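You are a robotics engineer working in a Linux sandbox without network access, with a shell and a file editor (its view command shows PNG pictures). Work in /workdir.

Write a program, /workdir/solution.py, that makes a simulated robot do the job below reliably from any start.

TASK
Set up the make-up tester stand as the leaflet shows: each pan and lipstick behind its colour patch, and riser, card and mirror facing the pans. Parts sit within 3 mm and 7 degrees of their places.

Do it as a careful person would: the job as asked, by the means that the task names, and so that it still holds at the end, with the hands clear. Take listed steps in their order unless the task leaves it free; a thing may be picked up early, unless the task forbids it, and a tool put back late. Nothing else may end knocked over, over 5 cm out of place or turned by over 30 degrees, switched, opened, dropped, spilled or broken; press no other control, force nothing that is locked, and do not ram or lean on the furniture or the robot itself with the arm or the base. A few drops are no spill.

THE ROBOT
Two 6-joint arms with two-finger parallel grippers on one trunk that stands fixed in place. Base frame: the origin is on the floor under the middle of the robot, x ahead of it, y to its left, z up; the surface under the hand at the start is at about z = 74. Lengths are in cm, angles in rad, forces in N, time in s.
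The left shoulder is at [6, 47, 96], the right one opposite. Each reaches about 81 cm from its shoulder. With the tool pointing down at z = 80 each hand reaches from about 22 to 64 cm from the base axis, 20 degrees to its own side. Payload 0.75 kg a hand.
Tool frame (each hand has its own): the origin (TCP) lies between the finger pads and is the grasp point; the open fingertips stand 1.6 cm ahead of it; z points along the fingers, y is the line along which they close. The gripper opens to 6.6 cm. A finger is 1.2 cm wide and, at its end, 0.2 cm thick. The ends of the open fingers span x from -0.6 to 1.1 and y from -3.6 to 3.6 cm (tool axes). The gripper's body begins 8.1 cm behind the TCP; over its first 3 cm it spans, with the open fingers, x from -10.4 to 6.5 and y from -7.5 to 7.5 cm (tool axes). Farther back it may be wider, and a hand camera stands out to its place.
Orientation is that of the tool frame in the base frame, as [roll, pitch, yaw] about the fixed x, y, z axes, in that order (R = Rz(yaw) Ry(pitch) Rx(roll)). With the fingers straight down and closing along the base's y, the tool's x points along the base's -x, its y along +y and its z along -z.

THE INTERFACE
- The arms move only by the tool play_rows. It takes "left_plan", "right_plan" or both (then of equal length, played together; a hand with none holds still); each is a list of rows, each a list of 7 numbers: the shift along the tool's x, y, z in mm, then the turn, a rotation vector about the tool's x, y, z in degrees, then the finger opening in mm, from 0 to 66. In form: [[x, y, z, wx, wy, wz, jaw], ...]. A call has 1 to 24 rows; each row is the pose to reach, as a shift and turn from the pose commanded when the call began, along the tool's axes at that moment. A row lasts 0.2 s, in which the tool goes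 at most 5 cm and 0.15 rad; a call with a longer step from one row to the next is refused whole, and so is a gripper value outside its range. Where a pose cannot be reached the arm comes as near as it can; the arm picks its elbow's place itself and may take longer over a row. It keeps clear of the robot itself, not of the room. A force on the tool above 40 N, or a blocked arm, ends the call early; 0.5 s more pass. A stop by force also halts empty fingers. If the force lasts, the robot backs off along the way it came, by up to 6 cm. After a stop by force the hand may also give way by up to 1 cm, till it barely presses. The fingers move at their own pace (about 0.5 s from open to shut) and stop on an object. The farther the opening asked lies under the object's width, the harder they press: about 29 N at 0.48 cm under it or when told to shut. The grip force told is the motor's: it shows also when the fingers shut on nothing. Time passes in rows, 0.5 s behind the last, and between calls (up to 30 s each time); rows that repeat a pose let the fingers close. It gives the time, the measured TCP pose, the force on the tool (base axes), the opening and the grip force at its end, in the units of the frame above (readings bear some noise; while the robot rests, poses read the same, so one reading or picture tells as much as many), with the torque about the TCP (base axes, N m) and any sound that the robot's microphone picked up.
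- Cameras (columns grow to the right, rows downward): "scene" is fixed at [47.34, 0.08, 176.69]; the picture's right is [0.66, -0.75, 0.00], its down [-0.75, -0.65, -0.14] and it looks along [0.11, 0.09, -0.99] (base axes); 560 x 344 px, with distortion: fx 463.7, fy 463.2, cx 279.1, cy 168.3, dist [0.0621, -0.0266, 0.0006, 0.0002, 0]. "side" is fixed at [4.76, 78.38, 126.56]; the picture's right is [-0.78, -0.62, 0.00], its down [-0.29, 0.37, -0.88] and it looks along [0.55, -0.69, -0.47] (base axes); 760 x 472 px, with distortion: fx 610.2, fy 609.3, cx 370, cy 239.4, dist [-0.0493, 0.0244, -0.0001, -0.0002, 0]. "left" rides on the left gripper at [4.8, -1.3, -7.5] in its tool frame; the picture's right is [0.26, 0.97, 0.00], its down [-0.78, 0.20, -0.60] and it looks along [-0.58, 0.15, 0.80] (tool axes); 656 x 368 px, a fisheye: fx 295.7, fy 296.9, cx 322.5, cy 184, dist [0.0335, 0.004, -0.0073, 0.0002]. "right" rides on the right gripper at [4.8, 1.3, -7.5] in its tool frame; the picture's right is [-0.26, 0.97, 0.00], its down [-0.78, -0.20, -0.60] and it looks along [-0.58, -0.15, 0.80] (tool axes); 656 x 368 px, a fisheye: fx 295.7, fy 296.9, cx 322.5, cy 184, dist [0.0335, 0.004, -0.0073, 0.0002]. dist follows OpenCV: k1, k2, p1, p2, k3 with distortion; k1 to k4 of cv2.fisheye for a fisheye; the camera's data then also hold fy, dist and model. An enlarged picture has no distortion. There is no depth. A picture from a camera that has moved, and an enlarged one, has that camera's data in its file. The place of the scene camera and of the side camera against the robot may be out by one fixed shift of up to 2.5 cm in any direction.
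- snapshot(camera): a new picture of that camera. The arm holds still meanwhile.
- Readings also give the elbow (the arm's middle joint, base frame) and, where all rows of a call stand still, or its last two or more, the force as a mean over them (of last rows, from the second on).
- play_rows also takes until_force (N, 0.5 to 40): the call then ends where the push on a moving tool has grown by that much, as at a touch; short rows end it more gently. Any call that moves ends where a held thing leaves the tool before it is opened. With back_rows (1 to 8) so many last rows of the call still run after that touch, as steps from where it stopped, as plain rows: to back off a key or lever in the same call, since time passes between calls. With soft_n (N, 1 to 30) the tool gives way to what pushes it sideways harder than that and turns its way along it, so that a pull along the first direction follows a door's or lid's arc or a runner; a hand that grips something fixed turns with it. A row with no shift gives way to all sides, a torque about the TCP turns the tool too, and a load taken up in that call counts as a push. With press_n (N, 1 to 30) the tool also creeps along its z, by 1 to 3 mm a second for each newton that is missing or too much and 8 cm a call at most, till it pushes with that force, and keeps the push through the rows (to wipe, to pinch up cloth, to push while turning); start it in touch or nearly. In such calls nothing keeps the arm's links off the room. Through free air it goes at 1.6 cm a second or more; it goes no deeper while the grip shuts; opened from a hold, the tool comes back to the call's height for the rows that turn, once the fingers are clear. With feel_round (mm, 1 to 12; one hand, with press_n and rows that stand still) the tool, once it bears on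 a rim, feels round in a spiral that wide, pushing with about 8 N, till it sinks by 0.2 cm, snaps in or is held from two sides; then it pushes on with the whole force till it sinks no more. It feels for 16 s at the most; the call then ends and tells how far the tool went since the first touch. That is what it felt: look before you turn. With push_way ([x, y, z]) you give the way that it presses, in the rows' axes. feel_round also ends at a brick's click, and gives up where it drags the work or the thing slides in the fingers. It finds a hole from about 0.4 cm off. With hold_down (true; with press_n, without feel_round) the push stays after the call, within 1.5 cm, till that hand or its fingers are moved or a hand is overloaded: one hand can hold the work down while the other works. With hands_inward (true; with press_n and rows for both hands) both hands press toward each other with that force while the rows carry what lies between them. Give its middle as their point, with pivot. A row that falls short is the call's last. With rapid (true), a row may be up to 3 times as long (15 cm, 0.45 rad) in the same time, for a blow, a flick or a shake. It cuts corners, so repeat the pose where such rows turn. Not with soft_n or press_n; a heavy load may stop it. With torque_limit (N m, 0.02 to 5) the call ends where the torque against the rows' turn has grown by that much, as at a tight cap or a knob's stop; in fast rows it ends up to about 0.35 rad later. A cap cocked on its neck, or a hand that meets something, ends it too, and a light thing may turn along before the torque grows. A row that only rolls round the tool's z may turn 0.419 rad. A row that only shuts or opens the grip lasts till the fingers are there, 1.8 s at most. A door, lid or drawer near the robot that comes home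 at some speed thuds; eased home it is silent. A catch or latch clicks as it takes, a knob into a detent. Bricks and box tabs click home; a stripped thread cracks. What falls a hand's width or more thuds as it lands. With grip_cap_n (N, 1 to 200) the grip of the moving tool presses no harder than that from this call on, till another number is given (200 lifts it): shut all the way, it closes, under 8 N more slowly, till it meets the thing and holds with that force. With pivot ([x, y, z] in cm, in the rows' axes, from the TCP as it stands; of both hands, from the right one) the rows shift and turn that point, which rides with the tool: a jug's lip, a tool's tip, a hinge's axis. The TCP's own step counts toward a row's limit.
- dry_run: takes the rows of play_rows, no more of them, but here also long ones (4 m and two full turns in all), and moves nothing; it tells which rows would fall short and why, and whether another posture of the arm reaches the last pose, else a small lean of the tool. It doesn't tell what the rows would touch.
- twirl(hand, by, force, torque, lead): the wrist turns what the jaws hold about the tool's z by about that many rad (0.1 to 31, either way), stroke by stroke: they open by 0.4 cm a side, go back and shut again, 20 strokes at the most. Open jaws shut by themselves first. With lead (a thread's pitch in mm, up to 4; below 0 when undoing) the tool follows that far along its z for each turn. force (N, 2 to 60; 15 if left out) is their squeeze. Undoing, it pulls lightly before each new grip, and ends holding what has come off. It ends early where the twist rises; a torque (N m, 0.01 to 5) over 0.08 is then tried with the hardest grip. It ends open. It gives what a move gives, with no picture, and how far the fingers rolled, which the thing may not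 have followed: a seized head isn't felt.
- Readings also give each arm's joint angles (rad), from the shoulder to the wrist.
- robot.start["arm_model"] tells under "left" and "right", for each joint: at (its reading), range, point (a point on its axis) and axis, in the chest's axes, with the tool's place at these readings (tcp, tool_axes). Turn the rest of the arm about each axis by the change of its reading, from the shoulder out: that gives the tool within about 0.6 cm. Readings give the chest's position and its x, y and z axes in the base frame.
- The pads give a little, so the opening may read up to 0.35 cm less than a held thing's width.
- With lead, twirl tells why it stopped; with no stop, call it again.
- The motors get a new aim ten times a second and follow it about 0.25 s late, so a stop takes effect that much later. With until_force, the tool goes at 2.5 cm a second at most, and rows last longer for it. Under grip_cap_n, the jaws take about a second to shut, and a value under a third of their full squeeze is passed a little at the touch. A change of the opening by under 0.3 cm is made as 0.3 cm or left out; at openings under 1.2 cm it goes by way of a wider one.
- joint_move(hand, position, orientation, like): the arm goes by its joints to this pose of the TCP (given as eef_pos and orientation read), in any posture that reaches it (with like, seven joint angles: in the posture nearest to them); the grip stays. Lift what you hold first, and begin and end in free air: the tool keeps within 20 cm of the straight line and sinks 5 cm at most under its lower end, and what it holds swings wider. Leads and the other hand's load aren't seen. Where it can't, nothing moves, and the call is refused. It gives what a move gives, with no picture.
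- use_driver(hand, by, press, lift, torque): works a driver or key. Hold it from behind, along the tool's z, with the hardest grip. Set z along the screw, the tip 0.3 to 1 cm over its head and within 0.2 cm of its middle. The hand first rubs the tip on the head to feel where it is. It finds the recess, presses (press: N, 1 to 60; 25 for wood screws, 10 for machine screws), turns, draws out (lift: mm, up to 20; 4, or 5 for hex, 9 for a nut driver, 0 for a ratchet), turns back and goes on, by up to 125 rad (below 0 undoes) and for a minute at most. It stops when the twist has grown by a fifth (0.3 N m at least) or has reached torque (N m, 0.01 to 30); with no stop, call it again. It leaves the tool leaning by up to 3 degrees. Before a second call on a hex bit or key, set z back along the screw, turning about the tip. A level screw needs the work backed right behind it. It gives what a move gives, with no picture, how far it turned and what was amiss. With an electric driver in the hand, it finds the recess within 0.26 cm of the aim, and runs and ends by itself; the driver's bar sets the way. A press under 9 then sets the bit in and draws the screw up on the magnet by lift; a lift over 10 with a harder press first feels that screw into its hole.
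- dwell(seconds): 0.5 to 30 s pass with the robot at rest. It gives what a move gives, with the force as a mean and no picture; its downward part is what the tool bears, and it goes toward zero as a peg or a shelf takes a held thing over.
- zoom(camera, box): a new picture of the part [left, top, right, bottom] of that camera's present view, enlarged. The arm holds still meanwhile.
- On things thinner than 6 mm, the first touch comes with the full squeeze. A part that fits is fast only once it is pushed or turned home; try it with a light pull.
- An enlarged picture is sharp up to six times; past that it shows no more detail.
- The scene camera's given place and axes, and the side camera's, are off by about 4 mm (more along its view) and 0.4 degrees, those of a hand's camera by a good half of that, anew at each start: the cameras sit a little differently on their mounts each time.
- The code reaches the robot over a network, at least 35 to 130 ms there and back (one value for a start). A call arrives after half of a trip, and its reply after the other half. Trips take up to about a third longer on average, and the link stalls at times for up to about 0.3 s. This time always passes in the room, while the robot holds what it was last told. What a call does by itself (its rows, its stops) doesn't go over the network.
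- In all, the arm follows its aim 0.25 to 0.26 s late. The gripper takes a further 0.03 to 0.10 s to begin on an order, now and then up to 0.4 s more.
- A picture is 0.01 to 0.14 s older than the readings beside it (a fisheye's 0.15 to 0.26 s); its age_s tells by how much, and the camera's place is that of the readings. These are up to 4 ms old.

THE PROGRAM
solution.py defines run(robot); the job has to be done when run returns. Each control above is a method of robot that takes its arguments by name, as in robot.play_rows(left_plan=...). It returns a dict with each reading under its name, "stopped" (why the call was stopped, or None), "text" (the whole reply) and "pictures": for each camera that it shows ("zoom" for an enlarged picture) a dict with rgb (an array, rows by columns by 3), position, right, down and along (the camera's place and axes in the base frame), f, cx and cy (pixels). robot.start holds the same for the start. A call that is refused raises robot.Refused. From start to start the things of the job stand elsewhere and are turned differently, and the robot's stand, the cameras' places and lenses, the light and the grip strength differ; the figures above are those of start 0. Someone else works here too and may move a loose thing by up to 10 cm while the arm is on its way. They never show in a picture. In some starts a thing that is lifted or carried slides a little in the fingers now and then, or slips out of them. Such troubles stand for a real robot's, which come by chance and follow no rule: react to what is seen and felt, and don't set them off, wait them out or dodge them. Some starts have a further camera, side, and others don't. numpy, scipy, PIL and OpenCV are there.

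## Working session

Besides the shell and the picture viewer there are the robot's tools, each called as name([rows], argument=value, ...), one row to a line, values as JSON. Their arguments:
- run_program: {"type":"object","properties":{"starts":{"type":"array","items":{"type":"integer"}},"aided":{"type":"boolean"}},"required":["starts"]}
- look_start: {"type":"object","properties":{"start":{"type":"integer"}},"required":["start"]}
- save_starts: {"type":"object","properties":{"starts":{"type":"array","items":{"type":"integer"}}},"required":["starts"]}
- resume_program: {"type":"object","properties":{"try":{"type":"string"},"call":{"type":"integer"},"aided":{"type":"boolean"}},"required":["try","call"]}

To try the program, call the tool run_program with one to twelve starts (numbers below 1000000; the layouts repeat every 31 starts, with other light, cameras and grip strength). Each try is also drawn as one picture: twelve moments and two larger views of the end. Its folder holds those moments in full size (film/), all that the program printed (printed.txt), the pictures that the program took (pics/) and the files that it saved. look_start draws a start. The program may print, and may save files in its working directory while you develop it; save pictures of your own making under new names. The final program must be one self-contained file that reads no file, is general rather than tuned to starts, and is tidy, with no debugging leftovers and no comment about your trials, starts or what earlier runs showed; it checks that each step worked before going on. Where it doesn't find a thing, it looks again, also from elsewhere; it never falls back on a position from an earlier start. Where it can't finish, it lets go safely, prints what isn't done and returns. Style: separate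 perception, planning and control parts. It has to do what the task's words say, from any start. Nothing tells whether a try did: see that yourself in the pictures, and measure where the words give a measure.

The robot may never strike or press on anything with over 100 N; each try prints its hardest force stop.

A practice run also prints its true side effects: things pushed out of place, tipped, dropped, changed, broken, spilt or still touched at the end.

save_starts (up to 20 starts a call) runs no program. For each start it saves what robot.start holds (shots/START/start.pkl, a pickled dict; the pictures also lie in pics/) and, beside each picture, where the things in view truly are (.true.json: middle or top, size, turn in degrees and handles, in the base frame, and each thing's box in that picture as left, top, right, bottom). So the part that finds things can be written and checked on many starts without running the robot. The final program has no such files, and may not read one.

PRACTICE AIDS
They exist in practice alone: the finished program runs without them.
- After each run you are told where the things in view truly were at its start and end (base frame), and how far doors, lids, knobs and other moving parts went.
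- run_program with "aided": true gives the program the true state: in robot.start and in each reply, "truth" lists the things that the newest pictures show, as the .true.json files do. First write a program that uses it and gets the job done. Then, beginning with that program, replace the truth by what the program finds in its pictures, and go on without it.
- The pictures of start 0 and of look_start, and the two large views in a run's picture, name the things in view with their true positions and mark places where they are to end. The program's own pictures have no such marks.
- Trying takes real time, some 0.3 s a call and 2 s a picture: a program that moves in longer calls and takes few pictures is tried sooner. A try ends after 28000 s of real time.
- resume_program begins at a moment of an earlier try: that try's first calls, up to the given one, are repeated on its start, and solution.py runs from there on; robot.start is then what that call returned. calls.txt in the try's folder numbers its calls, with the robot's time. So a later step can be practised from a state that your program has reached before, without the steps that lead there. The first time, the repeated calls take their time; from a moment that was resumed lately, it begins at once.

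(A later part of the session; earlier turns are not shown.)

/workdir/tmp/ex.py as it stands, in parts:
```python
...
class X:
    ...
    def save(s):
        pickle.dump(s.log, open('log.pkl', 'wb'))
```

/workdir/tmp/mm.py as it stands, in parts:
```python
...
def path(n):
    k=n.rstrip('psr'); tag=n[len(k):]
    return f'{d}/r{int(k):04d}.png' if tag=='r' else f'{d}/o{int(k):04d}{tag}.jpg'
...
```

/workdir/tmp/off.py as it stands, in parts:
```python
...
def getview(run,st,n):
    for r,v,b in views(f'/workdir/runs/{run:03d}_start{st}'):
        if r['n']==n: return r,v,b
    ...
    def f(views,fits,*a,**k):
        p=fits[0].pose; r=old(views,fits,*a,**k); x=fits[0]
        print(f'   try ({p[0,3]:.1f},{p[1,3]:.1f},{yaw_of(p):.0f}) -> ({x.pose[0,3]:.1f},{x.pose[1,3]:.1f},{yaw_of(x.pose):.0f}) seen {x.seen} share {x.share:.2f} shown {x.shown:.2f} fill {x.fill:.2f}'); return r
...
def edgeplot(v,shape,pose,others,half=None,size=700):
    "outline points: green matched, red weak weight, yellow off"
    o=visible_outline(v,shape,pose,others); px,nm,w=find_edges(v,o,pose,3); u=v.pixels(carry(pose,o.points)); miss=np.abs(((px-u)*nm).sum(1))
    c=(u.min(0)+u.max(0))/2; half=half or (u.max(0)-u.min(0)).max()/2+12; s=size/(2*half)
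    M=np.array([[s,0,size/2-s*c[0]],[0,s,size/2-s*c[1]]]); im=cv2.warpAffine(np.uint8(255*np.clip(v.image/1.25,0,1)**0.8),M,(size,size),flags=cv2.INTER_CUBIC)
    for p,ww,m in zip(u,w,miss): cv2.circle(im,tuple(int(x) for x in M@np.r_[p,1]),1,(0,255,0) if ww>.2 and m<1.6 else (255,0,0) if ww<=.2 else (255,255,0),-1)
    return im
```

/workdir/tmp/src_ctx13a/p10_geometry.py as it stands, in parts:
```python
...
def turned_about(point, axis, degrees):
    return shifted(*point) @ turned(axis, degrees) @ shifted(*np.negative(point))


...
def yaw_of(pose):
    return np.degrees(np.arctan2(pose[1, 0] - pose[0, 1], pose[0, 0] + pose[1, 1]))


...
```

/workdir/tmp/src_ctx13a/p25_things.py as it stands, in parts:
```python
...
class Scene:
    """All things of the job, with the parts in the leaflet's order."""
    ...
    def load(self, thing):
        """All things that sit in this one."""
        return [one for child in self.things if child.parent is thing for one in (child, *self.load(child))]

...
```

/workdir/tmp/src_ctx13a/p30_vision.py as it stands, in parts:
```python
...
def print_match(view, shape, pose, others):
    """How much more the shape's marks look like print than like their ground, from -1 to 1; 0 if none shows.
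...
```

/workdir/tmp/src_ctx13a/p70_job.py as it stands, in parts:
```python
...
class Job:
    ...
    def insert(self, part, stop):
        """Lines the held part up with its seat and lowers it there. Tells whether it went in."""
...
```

View /workdir/runs/039_start136/film.png

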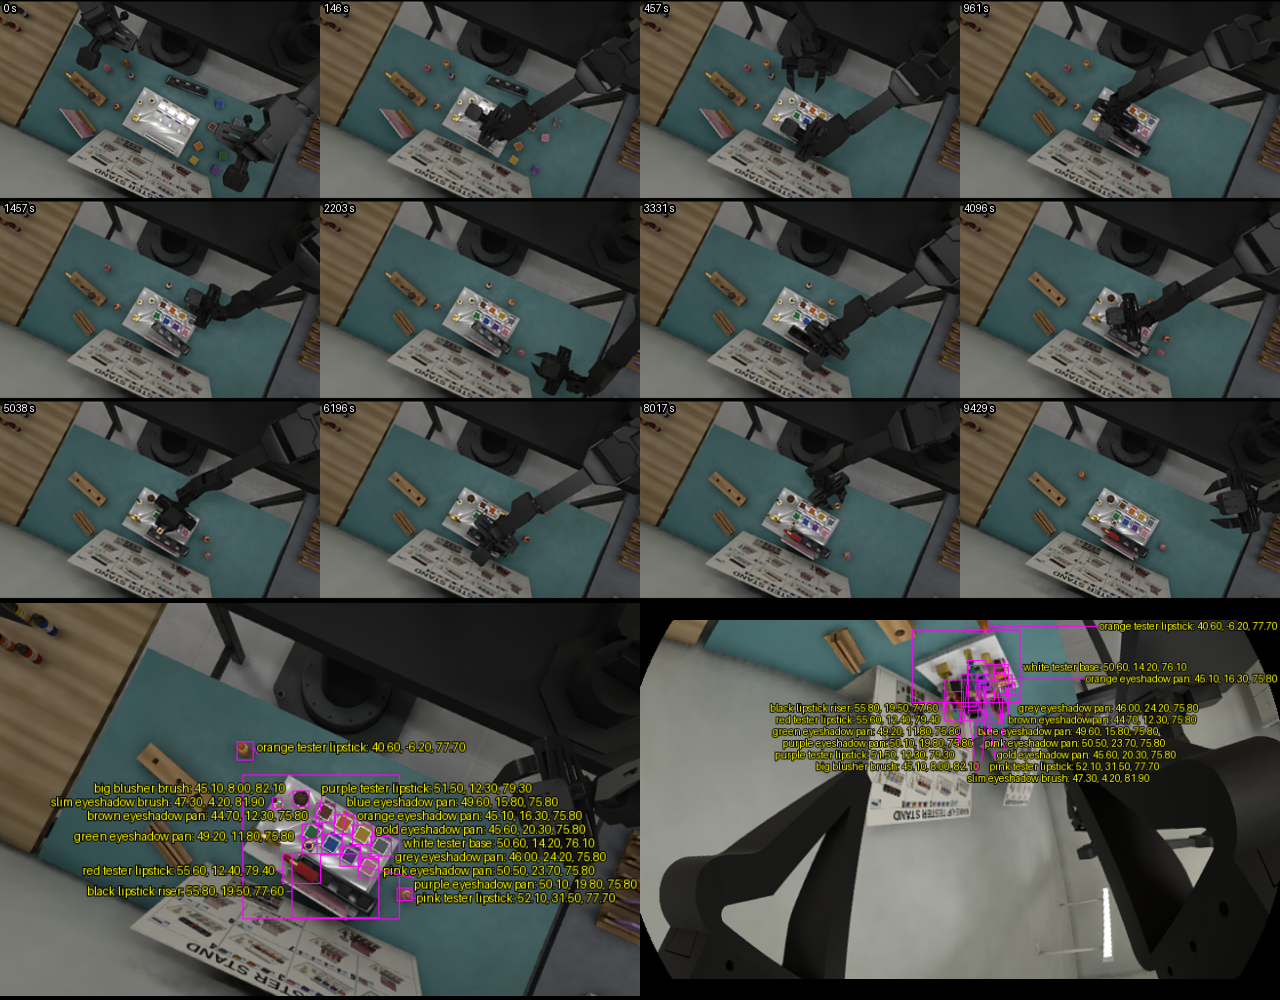

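```bash
cd /workdir && python3 tmp/raw.py 39 136 207 210 213 215 224 284; cat src/p35_survey.py
```

```text
WORK_AREA = np.array([(x, y, z) for x in (24, 84) for y in (-36, 60) for z in (TABLE_Z, TABLE_Z + 8)])
PERCHES = (0.8, 1.7, 2.7, 4.2)  # heights over the table at which a dropped part may come to rest on the base


def ring_round(footprint, count=32):
    """Points a little way round a footprint, level with its lowest one, and the outward direction at each."""
    rim = ConvexHull(np.vstack([footprint[:, :2] + step for step in circle(0.7, 8)]))
    rim = rim.points[np.r_[rim.vertices, rim.vertices[0]]]
    along = np.r_[0, np.cumsum(length(np.diff(rim, axis=0)))]
    ring = np.column_stack([np.interp(np.linspace(0, along[-1], count + 1), along, column) for column in rim.T])
    ring = np.insert(ring, 2, footprint[:, 2].min(), axis=1)
    return (ring[1:] + ring[:-1]) / 2, np.cross(unit(np.diff(ring, axis=0)), (0, 0, 1))


def promise(view, shape, pose, ring, others):
    """How well the picture has a shape's colours, and table at the points ring, where nothing hides them."""
    (shown, fill), eye = filling(view, shape, pose, others), view.pose[:3, 3]
    free = view.shows(view.pixels(ring)) & (cast(eye, unit(ring - eye), [(shape, pose), *others])[0] > length(ring - eye))
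    return (shown > 0.25) * fill * (view.has(ring[free], COLOUR_INDEX['table']).sum() + 0.7) / (free.sum() + 1)


def guesses(view, shape, rest, yaws, others):
    """The poses on the table, in the attitude rest, at which the picture best shows the shape's colours with table around."""
    rest = shifted(*-carry(rest, shape.solids[0].points.mean(0))[:2]) @ rest
    footprint, fillers, eye = carry(rest, shape.solids[0].points), carry(rest, shape.fillers[:40]), view.pose[:3, 3]
    size, (ring, outward) = length(footprint[:, :2]).max(), ring_round(footprint)
    frames = [turned('z', yaw) for yaw in yaws]
    sides = np.column_stack([circle(0.7, 8), np.full(8, 0.7)])
    colours = np.array([cast(80 * side, unit(fillers - 80 * side), [(shape, rest)])[1] for side in sides])
    commonest = np.array([[np.bincount(row).argmax()] for row in colours])

    step = 0.5 if size < 3 else 1.0
    grid = np.mgrid[WORK_AREA[0, 0]:WORK_AREA[-1, 0]:step, WORK_AREA[0, 1]:WORK_AREA[-1, 1]:step].reshape(2, -1).T
    places = np.column_stack([grid, np.full(len(grid), TABLE_Z)])
    places = places[view.resolves(places, size)]
    chief = np.flatnonzero(np.bincount(colours.ravel()) > 0.1 * colours.size)
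    likely = np.zeros(len(places), bool)
    for height in np.percentile(fillers[:, 2], (40,) if size < 3 else (15, 50, 90)):
        points = places + (0, 0, height)
        coloured = np.flatnonzero(np.max([view.has(points, colour) for colour in chief], axis=0) > 0.4)
        likely[coloured] |= cast(eye, unit(points[coloured] - eye), others)[0] > length(points[coloured] - eye)
    places, scores, poses = places[likely], [], []
    edges = np.random.default_rng(0).choice(np.flatnonzero(shape.outer < 0), 100)
    first, second = (normals[edges] @ rest[:3, :3].T for normals in (shape.first, shape.second))
    halo = carry(rest, shape.edge_points[edges]) + 0.5 * (first + second)
    for frame in frames:
        toward = unit(eye - places) @ frame[:3, :3]
        side = np.argmax(toward @ sides.T, axis=1)
        facing, rim = toward @ outward.T > -0.1, (toward @ first.T) * (toward @ second.T) < 0
        bare = view.has(places[:, None] + carry(frame, ring), COLOUR_INDEX['table'])
        spill = view.has(places[:, None] + carry(frame, halo), commonest[side])
        scores.append(view.has(places[:, None] + carry(frame, fillers), colours[side]).mean(1) ** 2
                      * (0.3 + (bare * facing).sum(1) / facing.sum(1)) * (1 - (spill * rim).sum(1) / (rim.sum(1) + 1)) ** 2)
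    scores = np.array(scores)
    while len(poses) < 8 + size ** 2 and scores.max(initial=0) > 0.04:
        turn, place = np.unravel_index(np.argmax(scores), scores.shape)
        frame = shifted(*places[place]) @ frames[turn]
        poses.append((scores[turn, place] * promise(view, shape, frame @ rest, carry(frame, ring), others) ** 2, frame @ rest))
        alike = np.abs(wrapped(yaws - yaws[turn])) < (95 if size < 3 else 25)
        scores[np.ix_(alike, length(places - places[place]) < 1.2 + 0.08 * size)] = 0
    poses.sort(key=lambda entry: -entry[0])
    return [pose for score, pose in poses[:int(5 + size ** 2 / 20)] if score > 0.0005]


def stands_free(view, fit, others):
    """Whether the picture shows the bare table round the foot of a fitted shape."""
    outline = visible_outline(view, fit.shape, fit.pose, others)
    points = carry(fit.pose, outline.points + 0.6 * outline.outward)
    low = (points[:, 2] < TABLE_Z + 3.2) & (outline.outer == COLOUR_INDEX['table'])
    return view.has(points[low], COLOUR_INDEX['table']).sum() > 0.6 * low.sum()


def merit(fit):
    return fit.fill * (fit.share - 0.35) * fit.seen ** 0.3


def worth(view, scene, thing, fit, others):
    """The merit of a thing's fit. The riser looks much alike on each of its long faces, but for its holes."""
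    return merit(fit) + (hole_match(view, thing.shape, fit.pose, others) if thing is scene.riser else 0)


def mix_ups(shape, period):
    """Steps to the poses that a fit is apt to confuse: slid along or reversed for a long shape, turned a little for a square one."""
    if shape.radius > 7:
        return [shifted(x=slide * shape.radius) @ turned('z', yaw) for slide in np.linspace(-0.45, 0.45, 7) for yaw in (0, 180)]
    return [turned('z', yaw) for yaw in (30, 60) if period == 90]


def search(view, scene, thing, riders=(), camera_spread=None):
    """The best fit of a thing, with all that sits in it, anywhere on the table that the view shows; or None.

    With camera_spread the view's pose is refined along with it.
    """
    def tried(pose):
        fit, view.pose = Fit(shape, pose, level_spread(pose, 1.5, 15)), start
        fit_shapes([view], [fit], [TABLE, *bodies], riders, camera_spread, searches)
        return fit, view.pose

    def refined(fit, camera):
        """Once more from there, with play for all that sits in the thing."""
        view.pose, fits = camera, {thing: Fit(thing.shape, fit.pose, fit.spread)}
        for one in scene.load(thing):
            fits[one] = Fit(one.shape, fits[one.parent].pose @ one.offset, one.spread, fits[one.parent])
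        fit_shapes([view], list(fits.values()), [TABLE, *bodies], riders, camera_spread, searches[-4:])
        whole = not any(one.gone for one in fits.values())
        return replace(pooled(list(fits.values())), shape=shape) if whole else fit, view.pose

    def by_merit(entries):
        return sorted(entries, key=lambda entry: -worth(view, scene, thing, entry[0], hiding))

    shape, bodies, start = scene.assembly(thing), scene.bodies([thing, *scene.load(thing)]), view.pose
    hiding, small = [*bodies, *((rider, start @ pose) for rider, pose in riders)], shape.radius < SMALL
    searches = (12, 7, 4, 3) if small else FAR
    found = [] if thing.pose is None else [refined(*tried(thing.pose))]
    if not (found and found[0][0].share > 0.7):
        found = by_merit([*found, *(tried(pose) for rest in thing.rests for pose in guesses(view, shape, *rest, hiding))])
    if found and 0.3 < found[0][0].share < 0.8:
        found = by_merit([*found, *(tried(found[0][0].pose @ step) for step in mix_ups(shape, thing.period))])
    if not small:
        found[:2] = [refined(*entry) if entry[0].share > 0.25 else entry for entry in found[:2]]
    rivals = [body for body in bodies if small or body[0].radius > SMALL]
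    for fit, view.pose in by_merit(found):
        if fit.convincing and fit.in_view and not miscoloured(view, thing, fit.pose, hiding) and (
                thing is scene.base
                or stands_free(view, fit, [TABLE, *hiding]) and not any(clash(shape, fit.pose, *body) for body in rivals)):
            return fit
    view.pose = start
    return None


def search_seats(view, scene, thing, riders):
    """Notes a lost thing if the view shows it at one of its seats."""
    for seat in thing.seats:
        if thing.strayed and seat.host.pose is not None:
            fit = Fit(thing.shape, seat.pose, spread(0.3, 0.3, 0.3, 3, 3, 3))
            fit_shapes([view], [fit], [TABLE, *scene.bodies([thing])], riders, searches=NEAR)
            if fit.convincing and fit.in_view:
                thing.put(fit.pose, seat.host)


def search_dropped(view, scene, part, riders):
    """Notes a dropped part if the view shows it on the table or, clearly better, lying on other things."""
    plain, bodies, fits = search(view, scene, part, riders), scene.bodies(), []
    hiding = [*bodies, *((rider, view.pose @ pose) for rider, pose in riders)]
    novel = unexplained(view, [TABLE, *hiding])
    for (rest, yaws), height in () if plain and plain.share > 0.8 else itertools.product(part.rests, PERCHES):
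        for pose in guesses(novel, part.shape, shifted(z=height) @ rest, yaws, hiding)[:3]:
            fits.append(Fit(part.shape, pose, askew_spread(part.shape, 0.6, 12)))
            fit_shapes([view], fits[-1:], [TABLE, *bodies], riders, searches=FAR)
    fits = [fit for fit in fits if fit.convincing and fit.in_view and not miscoloured(view, part, fit.pose, hiding)
            and abs(min(gap_between(part.shape, fit.pose, *body) for body in bodies)) < 0.7]
    best = max(fits + [plain] * bool(plain), default=None,
               key=lambda fit: worth(view, scene, part, fit, hiding) + 0.6 * (fit is plain))
    if best:
        scene.settle(part, best.pose, perched=best is not plain)


def search_all(view, scene, riders=()):
    """Notes every missing thing that the view shows: the larger first, and among equals the most convincing."""
    for thing in scene.missing:
        search_seats(view, scene, thing, riders)
        if thing.pose is None and thing.dropped and not thing.sought:
            search_dropped(view, scene, thing, riders)
    for size in sorted({round(thing.shape.radius) for thing in scene.missing}, reverse=True):
        fits = {thing: fit for thing in scene.missing
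                if round(thing.shape.radius) == size and (fit := search(view, scene, thing, riders))}
        for thing in sorted(fits, key=lambda thing: -merit(fits[thing])):
            clashes = any(clash(thing.shape, fits[thing].pose, *body) for body in scene.bodies())
            fit = search(view, scene, thing, riders) if clashes else fits[thing]
            if fit:
                scene.settle(thing, fit.pose)
```

View /workdir/tmp/m.png

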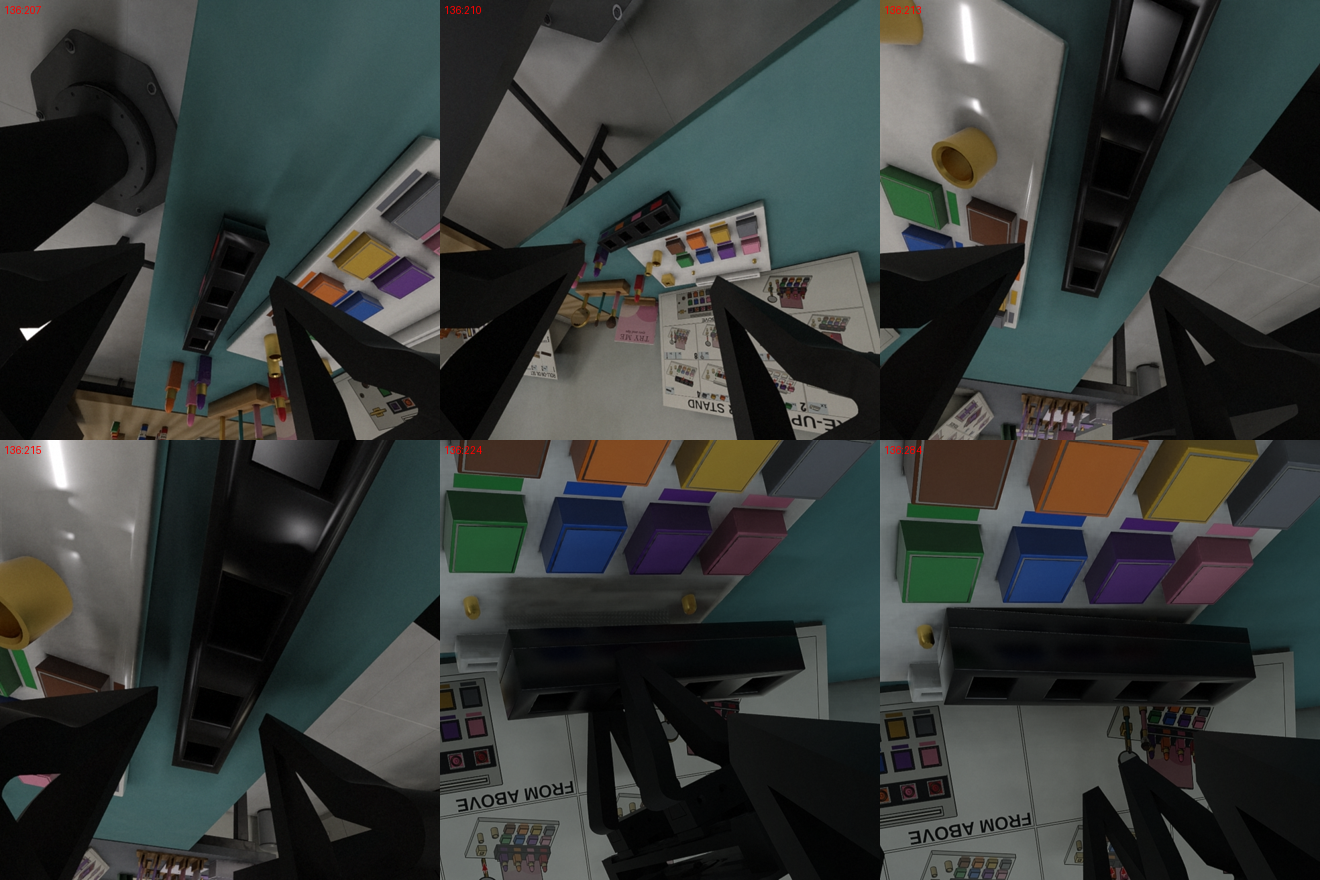

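```bash
cd /workdir && cat tmp/off.py; cat src/p30_vision.py
```

```text
from dev import *
def views(d):
    "yield (n, View with final pose, riders world bodies, look record)"
    cams=dict(load(d+'/cams.pkl'))
    for r in load(d+'/looks.pkl'):
        if 'cam' not in r: continue
        p=dict(cams[r['n']]); p['rgb']=np.asarray(Image.open(f"{d}/r{r['n']:04d}.png"))
        v=sol.View(p); v.pose=r['cam']; v.n=r['n']
        side=-1 if r['arm']=='left' else 1
        yield r,v,[(palm_shape(side),r['riders'][1]),(finger_shape(round(r['width'],1)),r['riders'][2])]
def getview(run,st,n):
    for r,v,b in views(f'/workdir/runs/{run:03d}_start{st}'):
        if r['n']==n: return r,v,b
def crop(v,point,half,size=400,bodies=(),others=()):
    u=v.pixels(np.array(point,float)[None])[0]; s=size/(2*half)
    im=overlay(v,bodies,others,scale=s) if len(bodies) else cv2.resize(np.uint8(255*np.clip(v.image/1.25,0,1)**0.8),None,fx=s,fy=s,interpolation=cv2.INTER_CUBIC)
    im=np.pad(im,((size,size),(size,size),(0,0))); x,y=np.clip((u*s+size-size/2).astype(int),0,im.shape[0]-size)
    return im[y:y+size,x:x+size]
def rawview(run,st,n):
    d=f'/workdir/runs/{run:03d}_start{st}'; p=dict(dict(load(d+'/cams.pkl'))[n]); p['rgb']=np.asarray(Image.open(f"{d}/r{n:04d}.png")); v=sol.View(p); v.n=n
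    return v
def jobat(run,st,n):
    import glob
    fs=sorted(glob.glob(f'/workdir/runs/{run:03d}_start{st}/job*.pkl'),key=lambda f:int(f.split('job')[-1][:-4]))
    return pickle.load(open((fs[:1]+[f for f in fs if int(f.split('job')[-1][:-4])<=n])[-1],'rb'))
def loud():
    old=sol.fit_shapes
    def f(views,fits,*a,**k):
        p=fits[0].pose; r=old(views,fits,*a,**k); x=fits[0]
        print(f'   try ({p[0,3]:.1f},{p[1,3]:.1f},{yaw_of(p):.0f}) -> ({x.pose[0,3]:.1f},{x.pose[1,3]:.1f},{yaw_of(x.pose):.0f}) seen {x.seen} share {x.share:.2f} shown {x.shown:.2f} fill {x.fill:.2f}'); return r
    sol.fit_shapes=f
def freshscene(run,st,n):
    "a Scene of the present code with the poses of the job saved before call n"
    old=jobat(run,st,n).scene; sc=Scene(); by={t.name:t for t in sc.things}
    for o in old.things:
        t=by[o.name]; t.offset=o.offset; t.parent=by[o.parent.name] if isinstance(o.parent,Thing) else None; t.credit=getattr(o,"credit",1)
        if getattr(o,'seated',None): t.seated=Seat(by[o.seated.host.name],o.seated.offset,o.seated.depth)
    sc.by=by
    return sc
def ridersof(v,b): return [(s,inverse(v.pose)@p) for s,p in b]
def edgeplot(v,shape,pose,others,half=None,size=700):
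    "outline points: green matched, red weak weight, yellow off"
    o=visible_outline(v,shape,pose,others); px,nm,w=find_edges(v,o,pose,3); u=v.pixels(carry(pose,o.points)); miss=np.abs(((px-u)*nm).sum(1))
    c=(u.min(0)+u.max(0))/2; half=half or (u.max(0)-u.min(0)).max()/2+12; s=size/(2*half)
    M=np.array([[s,0,size/2-s*c[0]],[0,s,size/2-s*c[1]]]); im=cv2.warpAffine(np.uint8(255*np.clip(v.image/1.25,0,1)**0.8),M,(size,size),flags=cv2.INTER_CUBIC)
    for p,ww,m in zip(u,w,miss): cv2.circle(im,tuple(int(x) for x in M@np.r_[p,1]),1,(0,255,0) if ww>.2 and m<1.6 else (255,0,0) if ww<=.2 else (255,255,0),-1)
    return im
# ---------------------------------------------------------------------------
# Perception: pictures, and fitting known shapes to their edges
# ---------------------------------------------------------------------------

NEAR, FAR, FARTHEST = (14, 8, 4, 3), (24, 14, 8, 4, 3), (40, 24, 14, 8, 4, 3)  # how many pixels off an edge is sought, round by round
PALETTE = np.array([rgb for rgb, _, _ in COLOURS.values()], np.float32)
SHADES = np.array([shades for _, *shades in COLOURS.values()], np.float32)
GLOSSY = np.isin(list(COLOURS), [colour for _, row in PAN_ROWS for colour in row] + list(LIPSTICK_ROW))
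CREASELESS = np.isin(list(COLOURS), ['black', 'brass'])
PALE = np.isin(list(COLOURS), ['white', 'shade'])
FAINT = np.isin(list(COLOURS), ['card', 'blush', 'cream'])  # told from their neighbours by little but a tint
VIVIDNESS = np.ptp(PALETTE, axis=1) / PALETTE.max(1)
BRASS, TARNISH = COLOUR_INDEX['brass'], 0.68  # brass loses red where it mirrors the table
PALE_WORTH = 0.3  # the edges of pale things are faint and easily taken for one another


def colour_misfit(pixels, colour, glint=0.0):
    """How unlike each pixel is to any shade of the colour with this index, whitened by glint; about 1 at the limit."""
    rgb, shades = (1 - glint) * PALETTE[colour] + glint, np.maximum(SHADES[colour], 0.5 * bool(glint))
    if np.any(colour == BRASS):
        red = np.clip(pixels[..., 0] / (pixels[..., 1] + 1e-3) * rgb[..., 1], TARNISH * rgb[..., 0], rgb[..., 0])
        rgb = np.where((np.asarray(colour)[..., None] == BRASS) & (True, False, False), red[..., None], rgb)
    shade = np.clip((pixels * rgb).sum(-1) / (rgb * rgb).sum(-1), shades[..., 0], shades[..., 1])
    return length(pixels - shade[..., None] * rgb) / (0.025 + 0.07 * length(pixels))


def hue_step(first, second):
    return second / (second.sum(-1, keepdims=True) + 1e-6) - first / (first.sum(-1, keepdims=True) + 1e-6)


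def likeness(pixels, colour):
    return 1 / (1 + (colour_misfit(pixels, colour) / 1.3) ** 4)


def balance(rgb):
    """The gains that give the table its known colour or, if too little of it shows, make white things white.

    A warm or cold cast moves red and blue in opposite ways, so the table is told by their product.
    """
    pixels = cv2.blur(rgb.astype(np.float32), (5, 5))[::3, ::3].reshape(-1, 3)
    red, green, blue = pixels.T
    table = (green ** 2 > 1.25 * red * blue) & (green > 1.15 * red) & (green > 35) & (np.abs(green - blue) < 0.25 * green)
    if table.mean() < 0.04:
        return 1 / np.maximum(np.median(pixels[pixels.min(1) >= np.percentile(pixels.min(1), 70)], axis=0), 1)
    lit = pixels[table & (green >= np.percentile(green[table], 30))]
    return PALETTE[COLOUR_INDEX['table']] / np.median(lit, axis=0)


def camera_pose(picture):
    axes = np.column_stack([picture['right'], picture['down'], picture['along']])
    return rigid(Rotation.from_matrix(axes).as_matrix(), picture['position'])


def box_around(picture, points):
    """The part of a camera's plain picture that holds the points, which are given in the camera's axes."""
    slant = np.arctan2(length(points[:, :2]), points[:, 2])
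    radius = slant if picture.get('model') == 'fisheye' else np.tan(slant)
    pixels = unit(points[:, :2]) * radius[:, None] * picture['f'] + (picture['cx'], picture['cy'])
    size = np.array(picture['rgb'].shape[1::-1])
    return [*np.clip(pixels.min(0), 0, size - 40).astype(int).tolist(), *np.clip(pixels.max(0), 40, size).astype(int).tolist()]


class View:
    """An enlarged picture, free of distortion; pose leads from the camera's axes to the world's."""

    def __init__(self, picture):
        self.pose = camera_pose(picture)
        self.focal, self.centre = picture['f'], np.array([picture['cx'], picture['cy']])
        self.size = np.array(picture['rgb'].shape[1::-1])
        self.image = cv2.GaussianBlur((picture['rgb'] * balance(picture['rgb'])).astype(np.float32), (0, 0), 1.0)
        self.maps, self.mapped = np.zeros((len(COLOURS), *(self.size[::-1] + 1) // 2 + 2), np.float32), set()

    def lens(self, points):
        """Pixels of points given in the camera's axes."""
        return points[..., :2] / np.maximum(points[..., 2:], 1e-3) * self.focal + self.centre

    def pixels(self, points):
        return self.lens(carry(inverse(self.pose), points))

    def shows(self, pixels, margin=3):
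        return ((pixels >= margin) & (pixels < self.size - margin)).all(-1)

    def resolves(self, points, size):
        """Whether a thing of this radius at each of the points is near enough to be told from others."""
        return self.focal / length(points - self.pose[:3, 3]) > (5.4 if size < 10 else 2)

    def sample(self, pixels):
        """The colours at an array of pixels."""
        flat = pixels.reshape(-1, 2).astype(np.float32)
        padded = np.resize(flat, (len(flat) // 1024 + 1, 1024, 2)) if len(flat) else np.zeros((1, 1, 2), np.float32)
        values = cv2.remap(self.image, padded, None, cv2.INTER_LINEAR, borderMode=cv2.BORDER_REPLICATE)
        return values.reshape(-1, 3)[:len(flat)].reshape(*pixels.shape[:-1], 3)

    def has(self, points, colour):
        """How well the picture has the colour with this index at each of the points, from 0 to 1."""
        for one in set(np.flatnonzero(np.bincount(np.ravel(colour) % len(COLOURS)))) - self.mapped:
            self.maps[one, 1:-1, 1:-1] = likeness(self.image[::2, ::2], one)
            self.mapped.add(one)
        cells = np.clip(self.pixels(points) / 2 + 1.5, 0, np.array(self.maps.shape[:0:-1]) - 1).astype(int)
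        return self.maps[colour, cells[..., 1], cells[..., 0]]


def cast(origin, rays, bodies):
    """Depth and colour of what each ray meets among bodies, which lists (shape, pose)."""
    depth, colour = np.full(len(rays), np.inf), np.full(len(rays), -1)
    for shape, pose in bodies:
        hit, its_colour = shape.first_hit(carry(inverse(pose), origin), rays @ pose[:3, :3])
        nearer = hit < depth
        depth[nearer], colour[nearer] = hit[nearer], its_colour[nearer]
    return depth, colour


@dataclass
class Outline:
    """The points of a shape's edges that a view should show, in the shape's own axes."""
    points: np.ndarray
    outward: np.ndarray
    ways: np.ndarray
    inner: np.ndarray
    outer: np.ndarray


def visible_outline(view, shape, pose, others):
    """The shape's silhouette, the borders of its marks, and the creases between its lit tops and its darker sides."""
    eye = carry(inverse(pose), view.pose[:3, 3])
    sight = unit(shape.edge_points - eye)
    first, second = (sight * shape.first).sum(1), (sight * shape.second).sum(1)
    printed, rise = shape.outer >= 0, (shape.first - shape.second) @ pose[2, :3]
    crease = ~printed & (np.maximum(first, second) < -0.2) & (np.abs(rise) > 0.8) & ~CREASELESS[shape.inner]
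    away = np.where(crease[:, None], np.sign(rise)[:, None] * (shape.second - shape.first),
                    shape.second + ~printed[:, None] * shape.first)
    chosen = np.where(printed, first < -0.15, crease | (first * second < 0))
    chosen &= view.shows(view.pixels(carry(pose, shape.edge_points)))
    chosen &= np.abs((sight * shape.edge_ways).sum(1)) < 0.95
    points, ways, sight = shape.edge_points[chosen], shape.edge_ways[chosen], sight[chosen]
    outward = unit(np.cross(ways, sight))
    outward *= np.sign((outward * away[chosen]).sum(1))[:, None]
    reach = length(points - eye)
    rays = [unit(sight + side * outward * 1.5 / view.focal) @ pose[:3, :3].T for side in (0, 1, -1)]
    depth, colour = cast(view.pose[:3, 3], np.vstack(rays), [(shape, pose), *others])
    depth, colour = depth.reshape(3, -1), colour.reshape(3, -1)
    inner, outer = np.where(colour[2] < 0, shape.inner[chosen], colour[2]), colour[1]
    keep = (depth[0] > reach - 0.06) & (depth[1:] > reach * (1 - 10 / view.focal) - 0.3).all(0)
    keep &= crease[chosen] | (inner != outer)
    return Outline(points[keep], outward[keep], ways[keep], inner[keep], outer[keep])


def find_edges(view, outline, pose, search):
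    """Looks across the outline for the step from its inner to its outer colour.

    Gives the pixels found, the normals there and a weight from 0 to 1 for each.
    """
    start, ahead, beside = (view.pixels(carry(pose, outline.points + 0.01 * step))
                            for step in (0, outline.ways, outline.outward))
    way = unit(ahead - start)
    normal = way[:, ::-1] * (1, -1)
    normal *= np.sign((normal * (beside - start)).sum(1))[:, None]
    steps = np.arange(-search - 4, search + 5)
    line = start[:, None] + steps[:, None] * normal[:, None]
    profile = np.mean([view.sample(line + side * way[:, None]) for side in (-1.5, 0, 1.5)], axis=0)
    inside = (profile[:, :-8] + profile[:, 1:-7] + profile[:, 2:-6]) / 3
    outside = (profile[:, 8:] + profile[:, 7:-1] + profile[:, 6:-2]) / 3
    step = outside - inside
    slope = ((profile[:, 5:-3] - profile[:, 3:-5]) * unit(step)).sum(-1)
    inner, outer = outline.inner[:, None], outline.outer[:, None]
    fits_inner, fits_outer = colour_misfit(inside, inner), colour_misfit(outside, outer)
    glinting = 0.6 + np.minimum(colour_misfit(inside, inner, 0.45), colour_misfit(inside, inner, 0.85))
    fits_inner = np.where(GLOSSY[inner] & ~PALE[outer], np.minimum(fits_inner, glinting), fits_inner)
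    contrast = (1 + 2 * FAINT[inner]) * length(step) / (0.1 + 0.1 * length(inside + outside))
    sameness = np.where(inner == outer, 15 * (length(outside) / (length(inside) + 0.01) - 0.82),
                        3 * (fits_inner - colour_misfit(outside, inner)) + 1.5)
    tint = hue_step(PALETTE[inner], PALETTE[outer])
    tinted = (hue_step(inside, outside) * tint).sum(-1) / (length(tint) ** 2 + 1e-6)
    sameness = np.where(FAINT[inner], np.minimum(sameness, 3.2 - 8 * tinted), sameness)
    score = (np.minimum(contrast, 1) / (1 + (fits_inner / 1.6) ** 4) / (1 + np.exp(np.clip(sameness, -30, 30)))
             * np.where(outer >= 0, 0.35 + 0.65 / (1 + (fits_outer / 1.6) ** 4), 0.6))
    peak = np.zeros_like(slope, bool)
    peak[:, 1:-1] = (slope[:, 1:-1] >= slope[:, :-2]) & (slope[:, 1:-1] > slope[:, 2:])
    score *= peak * view.shows(line[:, 4:-4])
    best = np.argmax(score * np.exp(-0.5 * (steps[4:-4] / search) ** 2), axis=1).clip(1, 2 * search - 1)
    rows = np.arange(len(best))
    before, at, after = (slope[rows, best + side] for side in (-1, 0, 1))
    fraction = np.clip(0.5 * (before - after) / np.minimum(before - 2 * at + after, -1e-6), -0.5, 0.5)
    return start + (steps[4:-4][best] + fraction)[:, None] * normal, normal, score[rows, best]


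def filling(view, shape, pose, others):
    """The share of a shape that the view should show, and how well the picture has its colours there."""
    points, eye = carry(pose, shape.fillers), view.pose[:3, 3]
    rays = unit(points - eye)
    depth, colour = cast(eye, rays, [(shape, pose)])
    seen = view.shows(view.pixels(points)) & (cast(eye, rays, others)[0] > depth)
    plain = seen & (colour != COLOUR_INDEX['glass'])
    return seen.mean(), view.has(points[plain], colour[plain]).sum() / max(plain.sum(), 1)


def miscoloured(view, part, pose, others, glint=False):
    """Whether the picture has at pose the colour of a sister of the part. Where a glint may pale it, only more vivid ones count."""
    least = VIVIDNESS[part.shape.inner[0]] if glint else 0
    fills = [filling(view, one.shape, pose, others)[1] for one in part.sisters if VIVIDNESS[one.shape.inner[0]] > least]
    return bool(fills) and max(fills) > filling(view, part.shape, pose, others)[1] + 0.17


def print_match(view, shape, pose, others):
    """How much more the shape's marks look like print than like their ground, from -1 to 1; 0 if none shows.

    Glass may show any colour, so it is known by not having that of its ground all over.
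    """
    eye, votes = view.pose[:3, 3], []
    for mark in shape.marks:
        points = carry(pose, 0.5 * mark.points + 0.5 * mark.points.mean(0))
        rays = unit(points - eye)
        seen = (rays @ pose[:3, :3] @ mark.normal < -0.25) & (cast(eye, rays, others)[0] > length(points - eye))
        printed, ground = (view.has(points, COLOUR_INDEX[colour]) for colour in (mark.colour, mark.ground))
        printed = 1 - np.percentile(ground, 25) if mark.colour == 'glass' else printed
        votes += list(seen * view.shows(view.pixels(points)) * (printed - ground))
    return np.mean(votes)


def hole_match(view, shape, pose, others):
    """How clearly the top of the riser shows the rims of its holes, from -1 to 1; 0 if it does not show."""
    eye = view.pose[:3, 3]
    rims = carry(pose, [(x - RISER_AT[0] + side, 0, shape.points[:, 2].max()) for x in COLUMNS for side in (-1.1, 1.1)])
    rays, pixels = unit(rims - eye), view.pixels(rims[:, None] + np.linspace(-0.4, 0.4, 5)[:, None] * pose[:3, 0])
    seen = (rays @ pose[:3, 2] < -0.25) & (cast(eye, rays, others)[0] > length(rims - eye)) & view.shows(pixels).all(1)
    contrast = np.ptp(np.log(view.sample(pixels) + 0.03), axis=1).max(1)
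    return np.mean(seen * np.clip(contrast / 0.25 - 1, -1, 1))


def unexplained(view, bodies):
    """A copy of the view in which all that looks like one of the bodies is painted over as table."""
    pixels = np.dstack(np.meshgrid(*(np.arange(0, side, 2) for side in view.size)))
    rays = unit(np.dstack([(pixels - view.centre) / view.focal, np.ones(pixels.shape[:2])])) @ view.pose[:3, :3].T
    colour = cast(view.pose[:3, 3], rays.reshape(-1, 3), bodies)[1].reshape(pixels.shape[:2])
    known = np.uint8((colour >= 0) & (likeness(view.image[::2, ::2], colour) > 0.3))
    known = cv2.resize(cv2.morphologyEx(known, cv2.MORPH_CLOSE, np.ones((3, 3))), tuple(view.size))
    rest = copy.copy(view)
    rest.image = np.where(known[..., None], PALETTE[COLOUR_INDEX['table']], view.image)
    rest.maps, rest.mapped = np.zeros_like(view.maps), set()
    return rest


def spread(x=0.0, y=0.0, z=0.0, rx=0.0, ry=0.0, rz=0.0):
    """How far a pose may be off: columns of shifts (cm) and turns (given in degrees)."""
    sizes = np.r_[x, y, z, np.radians([rx, ry, rz])]
    return np.diag(sizes)[:, sizes > 0]


def moved_spread(columns, frame):
    """A spread given in the axes of frame, in the axes in which frame itself is given."""
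    (x, y, z), turn = frame[:3, 3], frame[:3, :3] @ columns[3:]
    return np.vstack([frame[:3, :3] @ columns[:3] + np.array([(0, -z, y), (z, 0, -x), (-y, x, 0)]) @ turn, turn])


def level_spread(pose, shift, turn):
    """The spread, in its own axes, of a thing at pose that may slide and turn on the table."""
    return moved_spread(spread(shift, shift, rz=turn), rigid(pose[:3, :3].T))


def askew_spread(shape, shift, turn):
    """The spread of a shape that may shift and turn about its middle in every way."""
    return moved_spread(spread(shift, shift, shift, turn, turn, turn), shifted(*shape.middle))


@dataclass(eq=False)
class Fit:
    """A shape's pose, free within spread (its own axes) on the fit that carries it, and how well the pictures bear it out.

    Of the seen points of its outline, share lie on a matching edge. Of its body, shown should be in
    the pictures; fill tells how well the colour matches there.
    """
    shape: Shape
    pose: np.ndarray
    spread: np.ndarray = field(default_factory=spread)
    carrier: 'Fit' = None
    seen: int = 0
    share: float = 0.0
    shown: float = 0.0
    fill: float = 0.0

    @property
    def in_view(self):
        return self.shown > 0.55 or self.shown > 0.3 and self.seen > 250

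    @property
    def convincing(self):
        return self.seen >= 40 and self.share > 0.56 and self.fill > 0.55

    @property
    def gone(self):
        return self.seen >= 40 and self.share < 0.3 and self.share + self.fill < 0.5

    @property
    def good(self):
        return self.seen >= 20 and self.share > (min(0.45, 0.68 - 0.45 * self.fill) if self.fill > 0.25 else 0.75)


def pooled(fits):
    """The first of the fits, judged by how well the pictures bear out all of them."""
    seen, share, shown, fill, area = np.array([(fit.seen, fit.share, fit.shown, fit.fill, fit.shape.areas.sum()) for fit in fits]).T
    return replace(fits[0], seen=seen.sum(), share=np.average(share, weights=seen + 1e-6),
                   shown=np.average(shown, weights=area), fill=np.average(fill, weights=shown * area + 1e-6))


def fit_shapes(views, fits, others=(), riders=(), camera_spread=None, searches=(10, 6, 3, 3), start=0.0):
    """Moves the shapes, and the first view's camera within camera_spread (its own axes), onto the pictures' edges.

    others are bodies that stand in the world, riders are bodies given in that camera's axes.
    start tells how far out along the columns of all the spreads the search begins.
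    Gives how far the camera went along the columns of camera_spread, and the covariance of that.
    """
    def around(fit):
        return [*others, *((shape, views[0].pose @ pose) for shape, pose in riders),
                *((other.shape, other.pose) for other in fits if other is not fit)]

    def ground(fit):
        return fit.carrier.pose if fit.carrier else np.eye(4)

    def move():
        views[0].pose = camera @ twist(camera_spread @ state[camera_slot])
        for fit, origin in zip(fits, origins):
            fit.pose = ground(fit) @ origin @ twist(fit.spread @ state[slots[fit]])

    camera_spread = spread() if camera_spread is None else camera_spread
    bounds = np.cumsum([camera_spread.shape[1], *(fit.spread.shape[1] for fit in fits)])
    camera_slot, slots = slice(bounds[0]), {fit: slice(*pair) for fit, *pair in zip(fits, bounds, bounds[1:])}
    camera, origins, state = views[0].pose, [inverse(ground(fit)) @ fit.pose for fit in fits], np.zeros(bounds[-1]) + start
    move()
    for search in searches:
        found = []
        for view, fit in itertools.product(views, fits):
            outline = visible_outline(view, fit.shape, fit.pose, around(fit))
            found.append((view, fit, outline, *find_edges(view, outline, fit.pose, search)))
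        for tolerance in np.geomspace(0.8 * search, max(0.3 * search, 0.8), 4):
            information, pull, matches = np.eye(len(state)), -state, {fit: [] for fit in fits}
            for view, fit, outline, pixels, normal, weight in found:
                seen = carry(inverse(view.pose) @ fit.pose, outline.points)
                miss = ((pixels - view.lens(seen)) * normal).sum(1)
                slope = np.column_stack([normal, -(normal * seen[:, :2]).sum(1) / seen[:, 2]]) * view.focal / seen[:, 2:]
                slope, jacobian, link = np.hstack([slope, np.cross(seen, slope)]), np.zeros((len(seen), len(state))), fit
                if view is views[0]:
                    jacobian[:, camera_slot] = -slope @ camera_spread
                while link:
                    jacobian[:, slots[link]] = slope @ moved_spread(link.spread, inverse(view.pose) @ link.pose)
                    link = link.carrier
                telling = np.where(PALE[outline.inner], PALE_WORTH, 1)
                trust = weight * telling ** (2 * (search > 6)) / (1 + (miss / tolerance) ** 2) ** 2 / (1.2 * tolerance) ** 2
                information += jacobian.T @ (trust[:, None] * jacobian)
                pull += jacobian.T @ (trust * miss)
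                matches[fit].extend(zip(telling * (weight > 0.2) * (np.abs(miss) < 1.6), telling))
            state += np.linalg.solve(information, pull)
            move()
    for fit, matched in matches.items():
        shown, fill = np.transpose([filling(view, fit.shape, fit.pose, around(fit)) for view in views])
        fit.seen, fit.share = len(matched), np.divide(*np.sum([(0, 1e-6), *matched], axis=0))
        fit.shown, fit.fill = shown.max(), np.average(fill, weights=shown + 1e-6)
    return state[camera_slot], np.linalg.inv(information)[camera_slot, camera_slot]
```

```bash
cd /workdir && cat > tmp/t2.py <<'EOF'
import sys,glob; sys.path.insert(0,'/workdir/tmp')
from off import *
S={t.name:t for t in Scene().things}
ims=[]; R=S['riser']
for n in (205,210,213,215):
    r,v,b=getview(39,136,n); f=r['fits']['riser']; oth=[(S[k].shape,x[0]) for k,x in r['fits'].items() if k!='riser']+b
    flip=turned_about(R.shape.middle,'z',180)
    print(n,f[0][:3,3].round(1),round(yaw_of(f[0])),f[1:], 'print',print_match(v,R.shape,f[0],oth),print_match(v,R.shape,f[0]@flip,oth))
    ims.append(edgeplot(v,R.shape,f[0],[TABLE,*oth],size=440))
L=load('/workdir/runs/039_start136/looks.pkl'); rec=[r for r in L if r.get('part')=='riser'][0]
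for n in rec['ns']:
    r,v,b=getview(39,136,n); oth=[(S[k].shape,x[0]) for k,x in r['fits'].items() if k!='riser']+b
    ims.append(edgeplot(v,R.shape,rec['pose'],[TABLE,*oth],size=440))
Image.fromarray(np.vstack([np.hstack(ims[:3]),np.hstack(ims[3:])])).save('tmp/m.png')
EOF
python3 tmp/t2.py; grep -h "left riser" runs/03[0-9]_*/log.txt runs/028_*/log.txt | awk '{print $(NF-4),$(NF-3),$(NF-1),$NF}' | sort | awk '{printf "%s/%s ", $1,$2}'
```

```text
205 [33.8 17.8 74. ] 93 (178, np.float64(0.960674151906325), np.float64(0.8548974990844727)) print 0.0 0.84155047
210 [36.9 11.4 74. ] 91 (178, np.float64(0.5955056146319909), np.float64(0.7819002787272136)) print 0.0 -0.40595123
213 [36.9 11.4 74. ] 91 (142, np.float64(0.7464788679825431), np.float64(0.8907796223958333)) print 0.0 0.0
215 [36.8 11.3 74. ] 91 (154, np.float64(0.6883116838421319), np.float64(0.9083826065063476)) print 0.0 0.0
0.06/0.83 0.10/0.83 0.13/0.78 0.33/0.84 0.47/0.91 0.50/0.75 0.50/0.93 0.56/0.95 0.61/0.91 0.61/0.95 0.63/0.85 0.65/0.93 0.66/0.92 0.67/0.94 0.67/0.96 0.68/0.91 0.68/0.94 0.68/0.96 0.69/0.96 0.70/0.94 0.70/0.95 0.70/0.96 0.71/0.85 0.71/0.88 0.71/0.93 0.71/0.94 0.72/0.96 0.73/0.93 0.74/0.94 0.74/0.94 0.74/0.94 0.74/0.94 0.74/0.95 0.74/0.95 0.74/0.96 0.75/0.66 0.75/0.95 0.75/0.95 0.75/0.96 0.76/0.80 0.76/0.91 0.76/0.91 0.76/0.94 0.76/0.94 0.76/0.95 0.76/0.96 0.77/0.66 0.78/0.81 0.78/0.90 0.78/0.93 0.78/0.93 0.78/0.95 0.78/0.95 0.79/0.65 0.79/0.81 0.79/0.87 0.79/0.91 0.79/0.96 0.80/0.94 0.81/0.95 0.82/0.90 0.83/0.70 0.83/0.72 0.83/0.87 0.83/0.88 0.83/0.91 0.83/0.95 0.83/0.95 0.84/0.61 0.84/0.87 0.84/0.91 0.84/0.91 0.84/0.95 0.84/0.97 0.85/0.68 0.85/0.77 0.85/0.82 0.85/0.96 0.86/0.71 0.86/0.74 0.86/0.75 0.86/0.77 0.86/0.78 0.86/0.79 0.86/0.82 0.86/0.91 0.86/0.96 0.87/0.71 0.87/0.76 0.87/0.78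 0.87/0.80 0.87/0.83 0.87/0.95 0.87/0.96 0.87/0.97 0.88/0.78 0.88/0.81 0.88/0.86 0.88/0.92 0.89/0.80 0.89/0.81 0.89/0.83 0.89/0.85 0.89/0.95 0.90/0.76 0.90/0.77 0.90/0.81 0.90/0.94 0.91/0.77 0.91/0.79 0.91/0.80 0.91/0.81 0.91/0.83 0.91/0.83 0.92/0.71 0.92/0.78 0.92/0.82 0.92/0.84 0.92/0.95 0.93/0.84 0.93/0.96 0.94/0.81 0.95/0.71 
```

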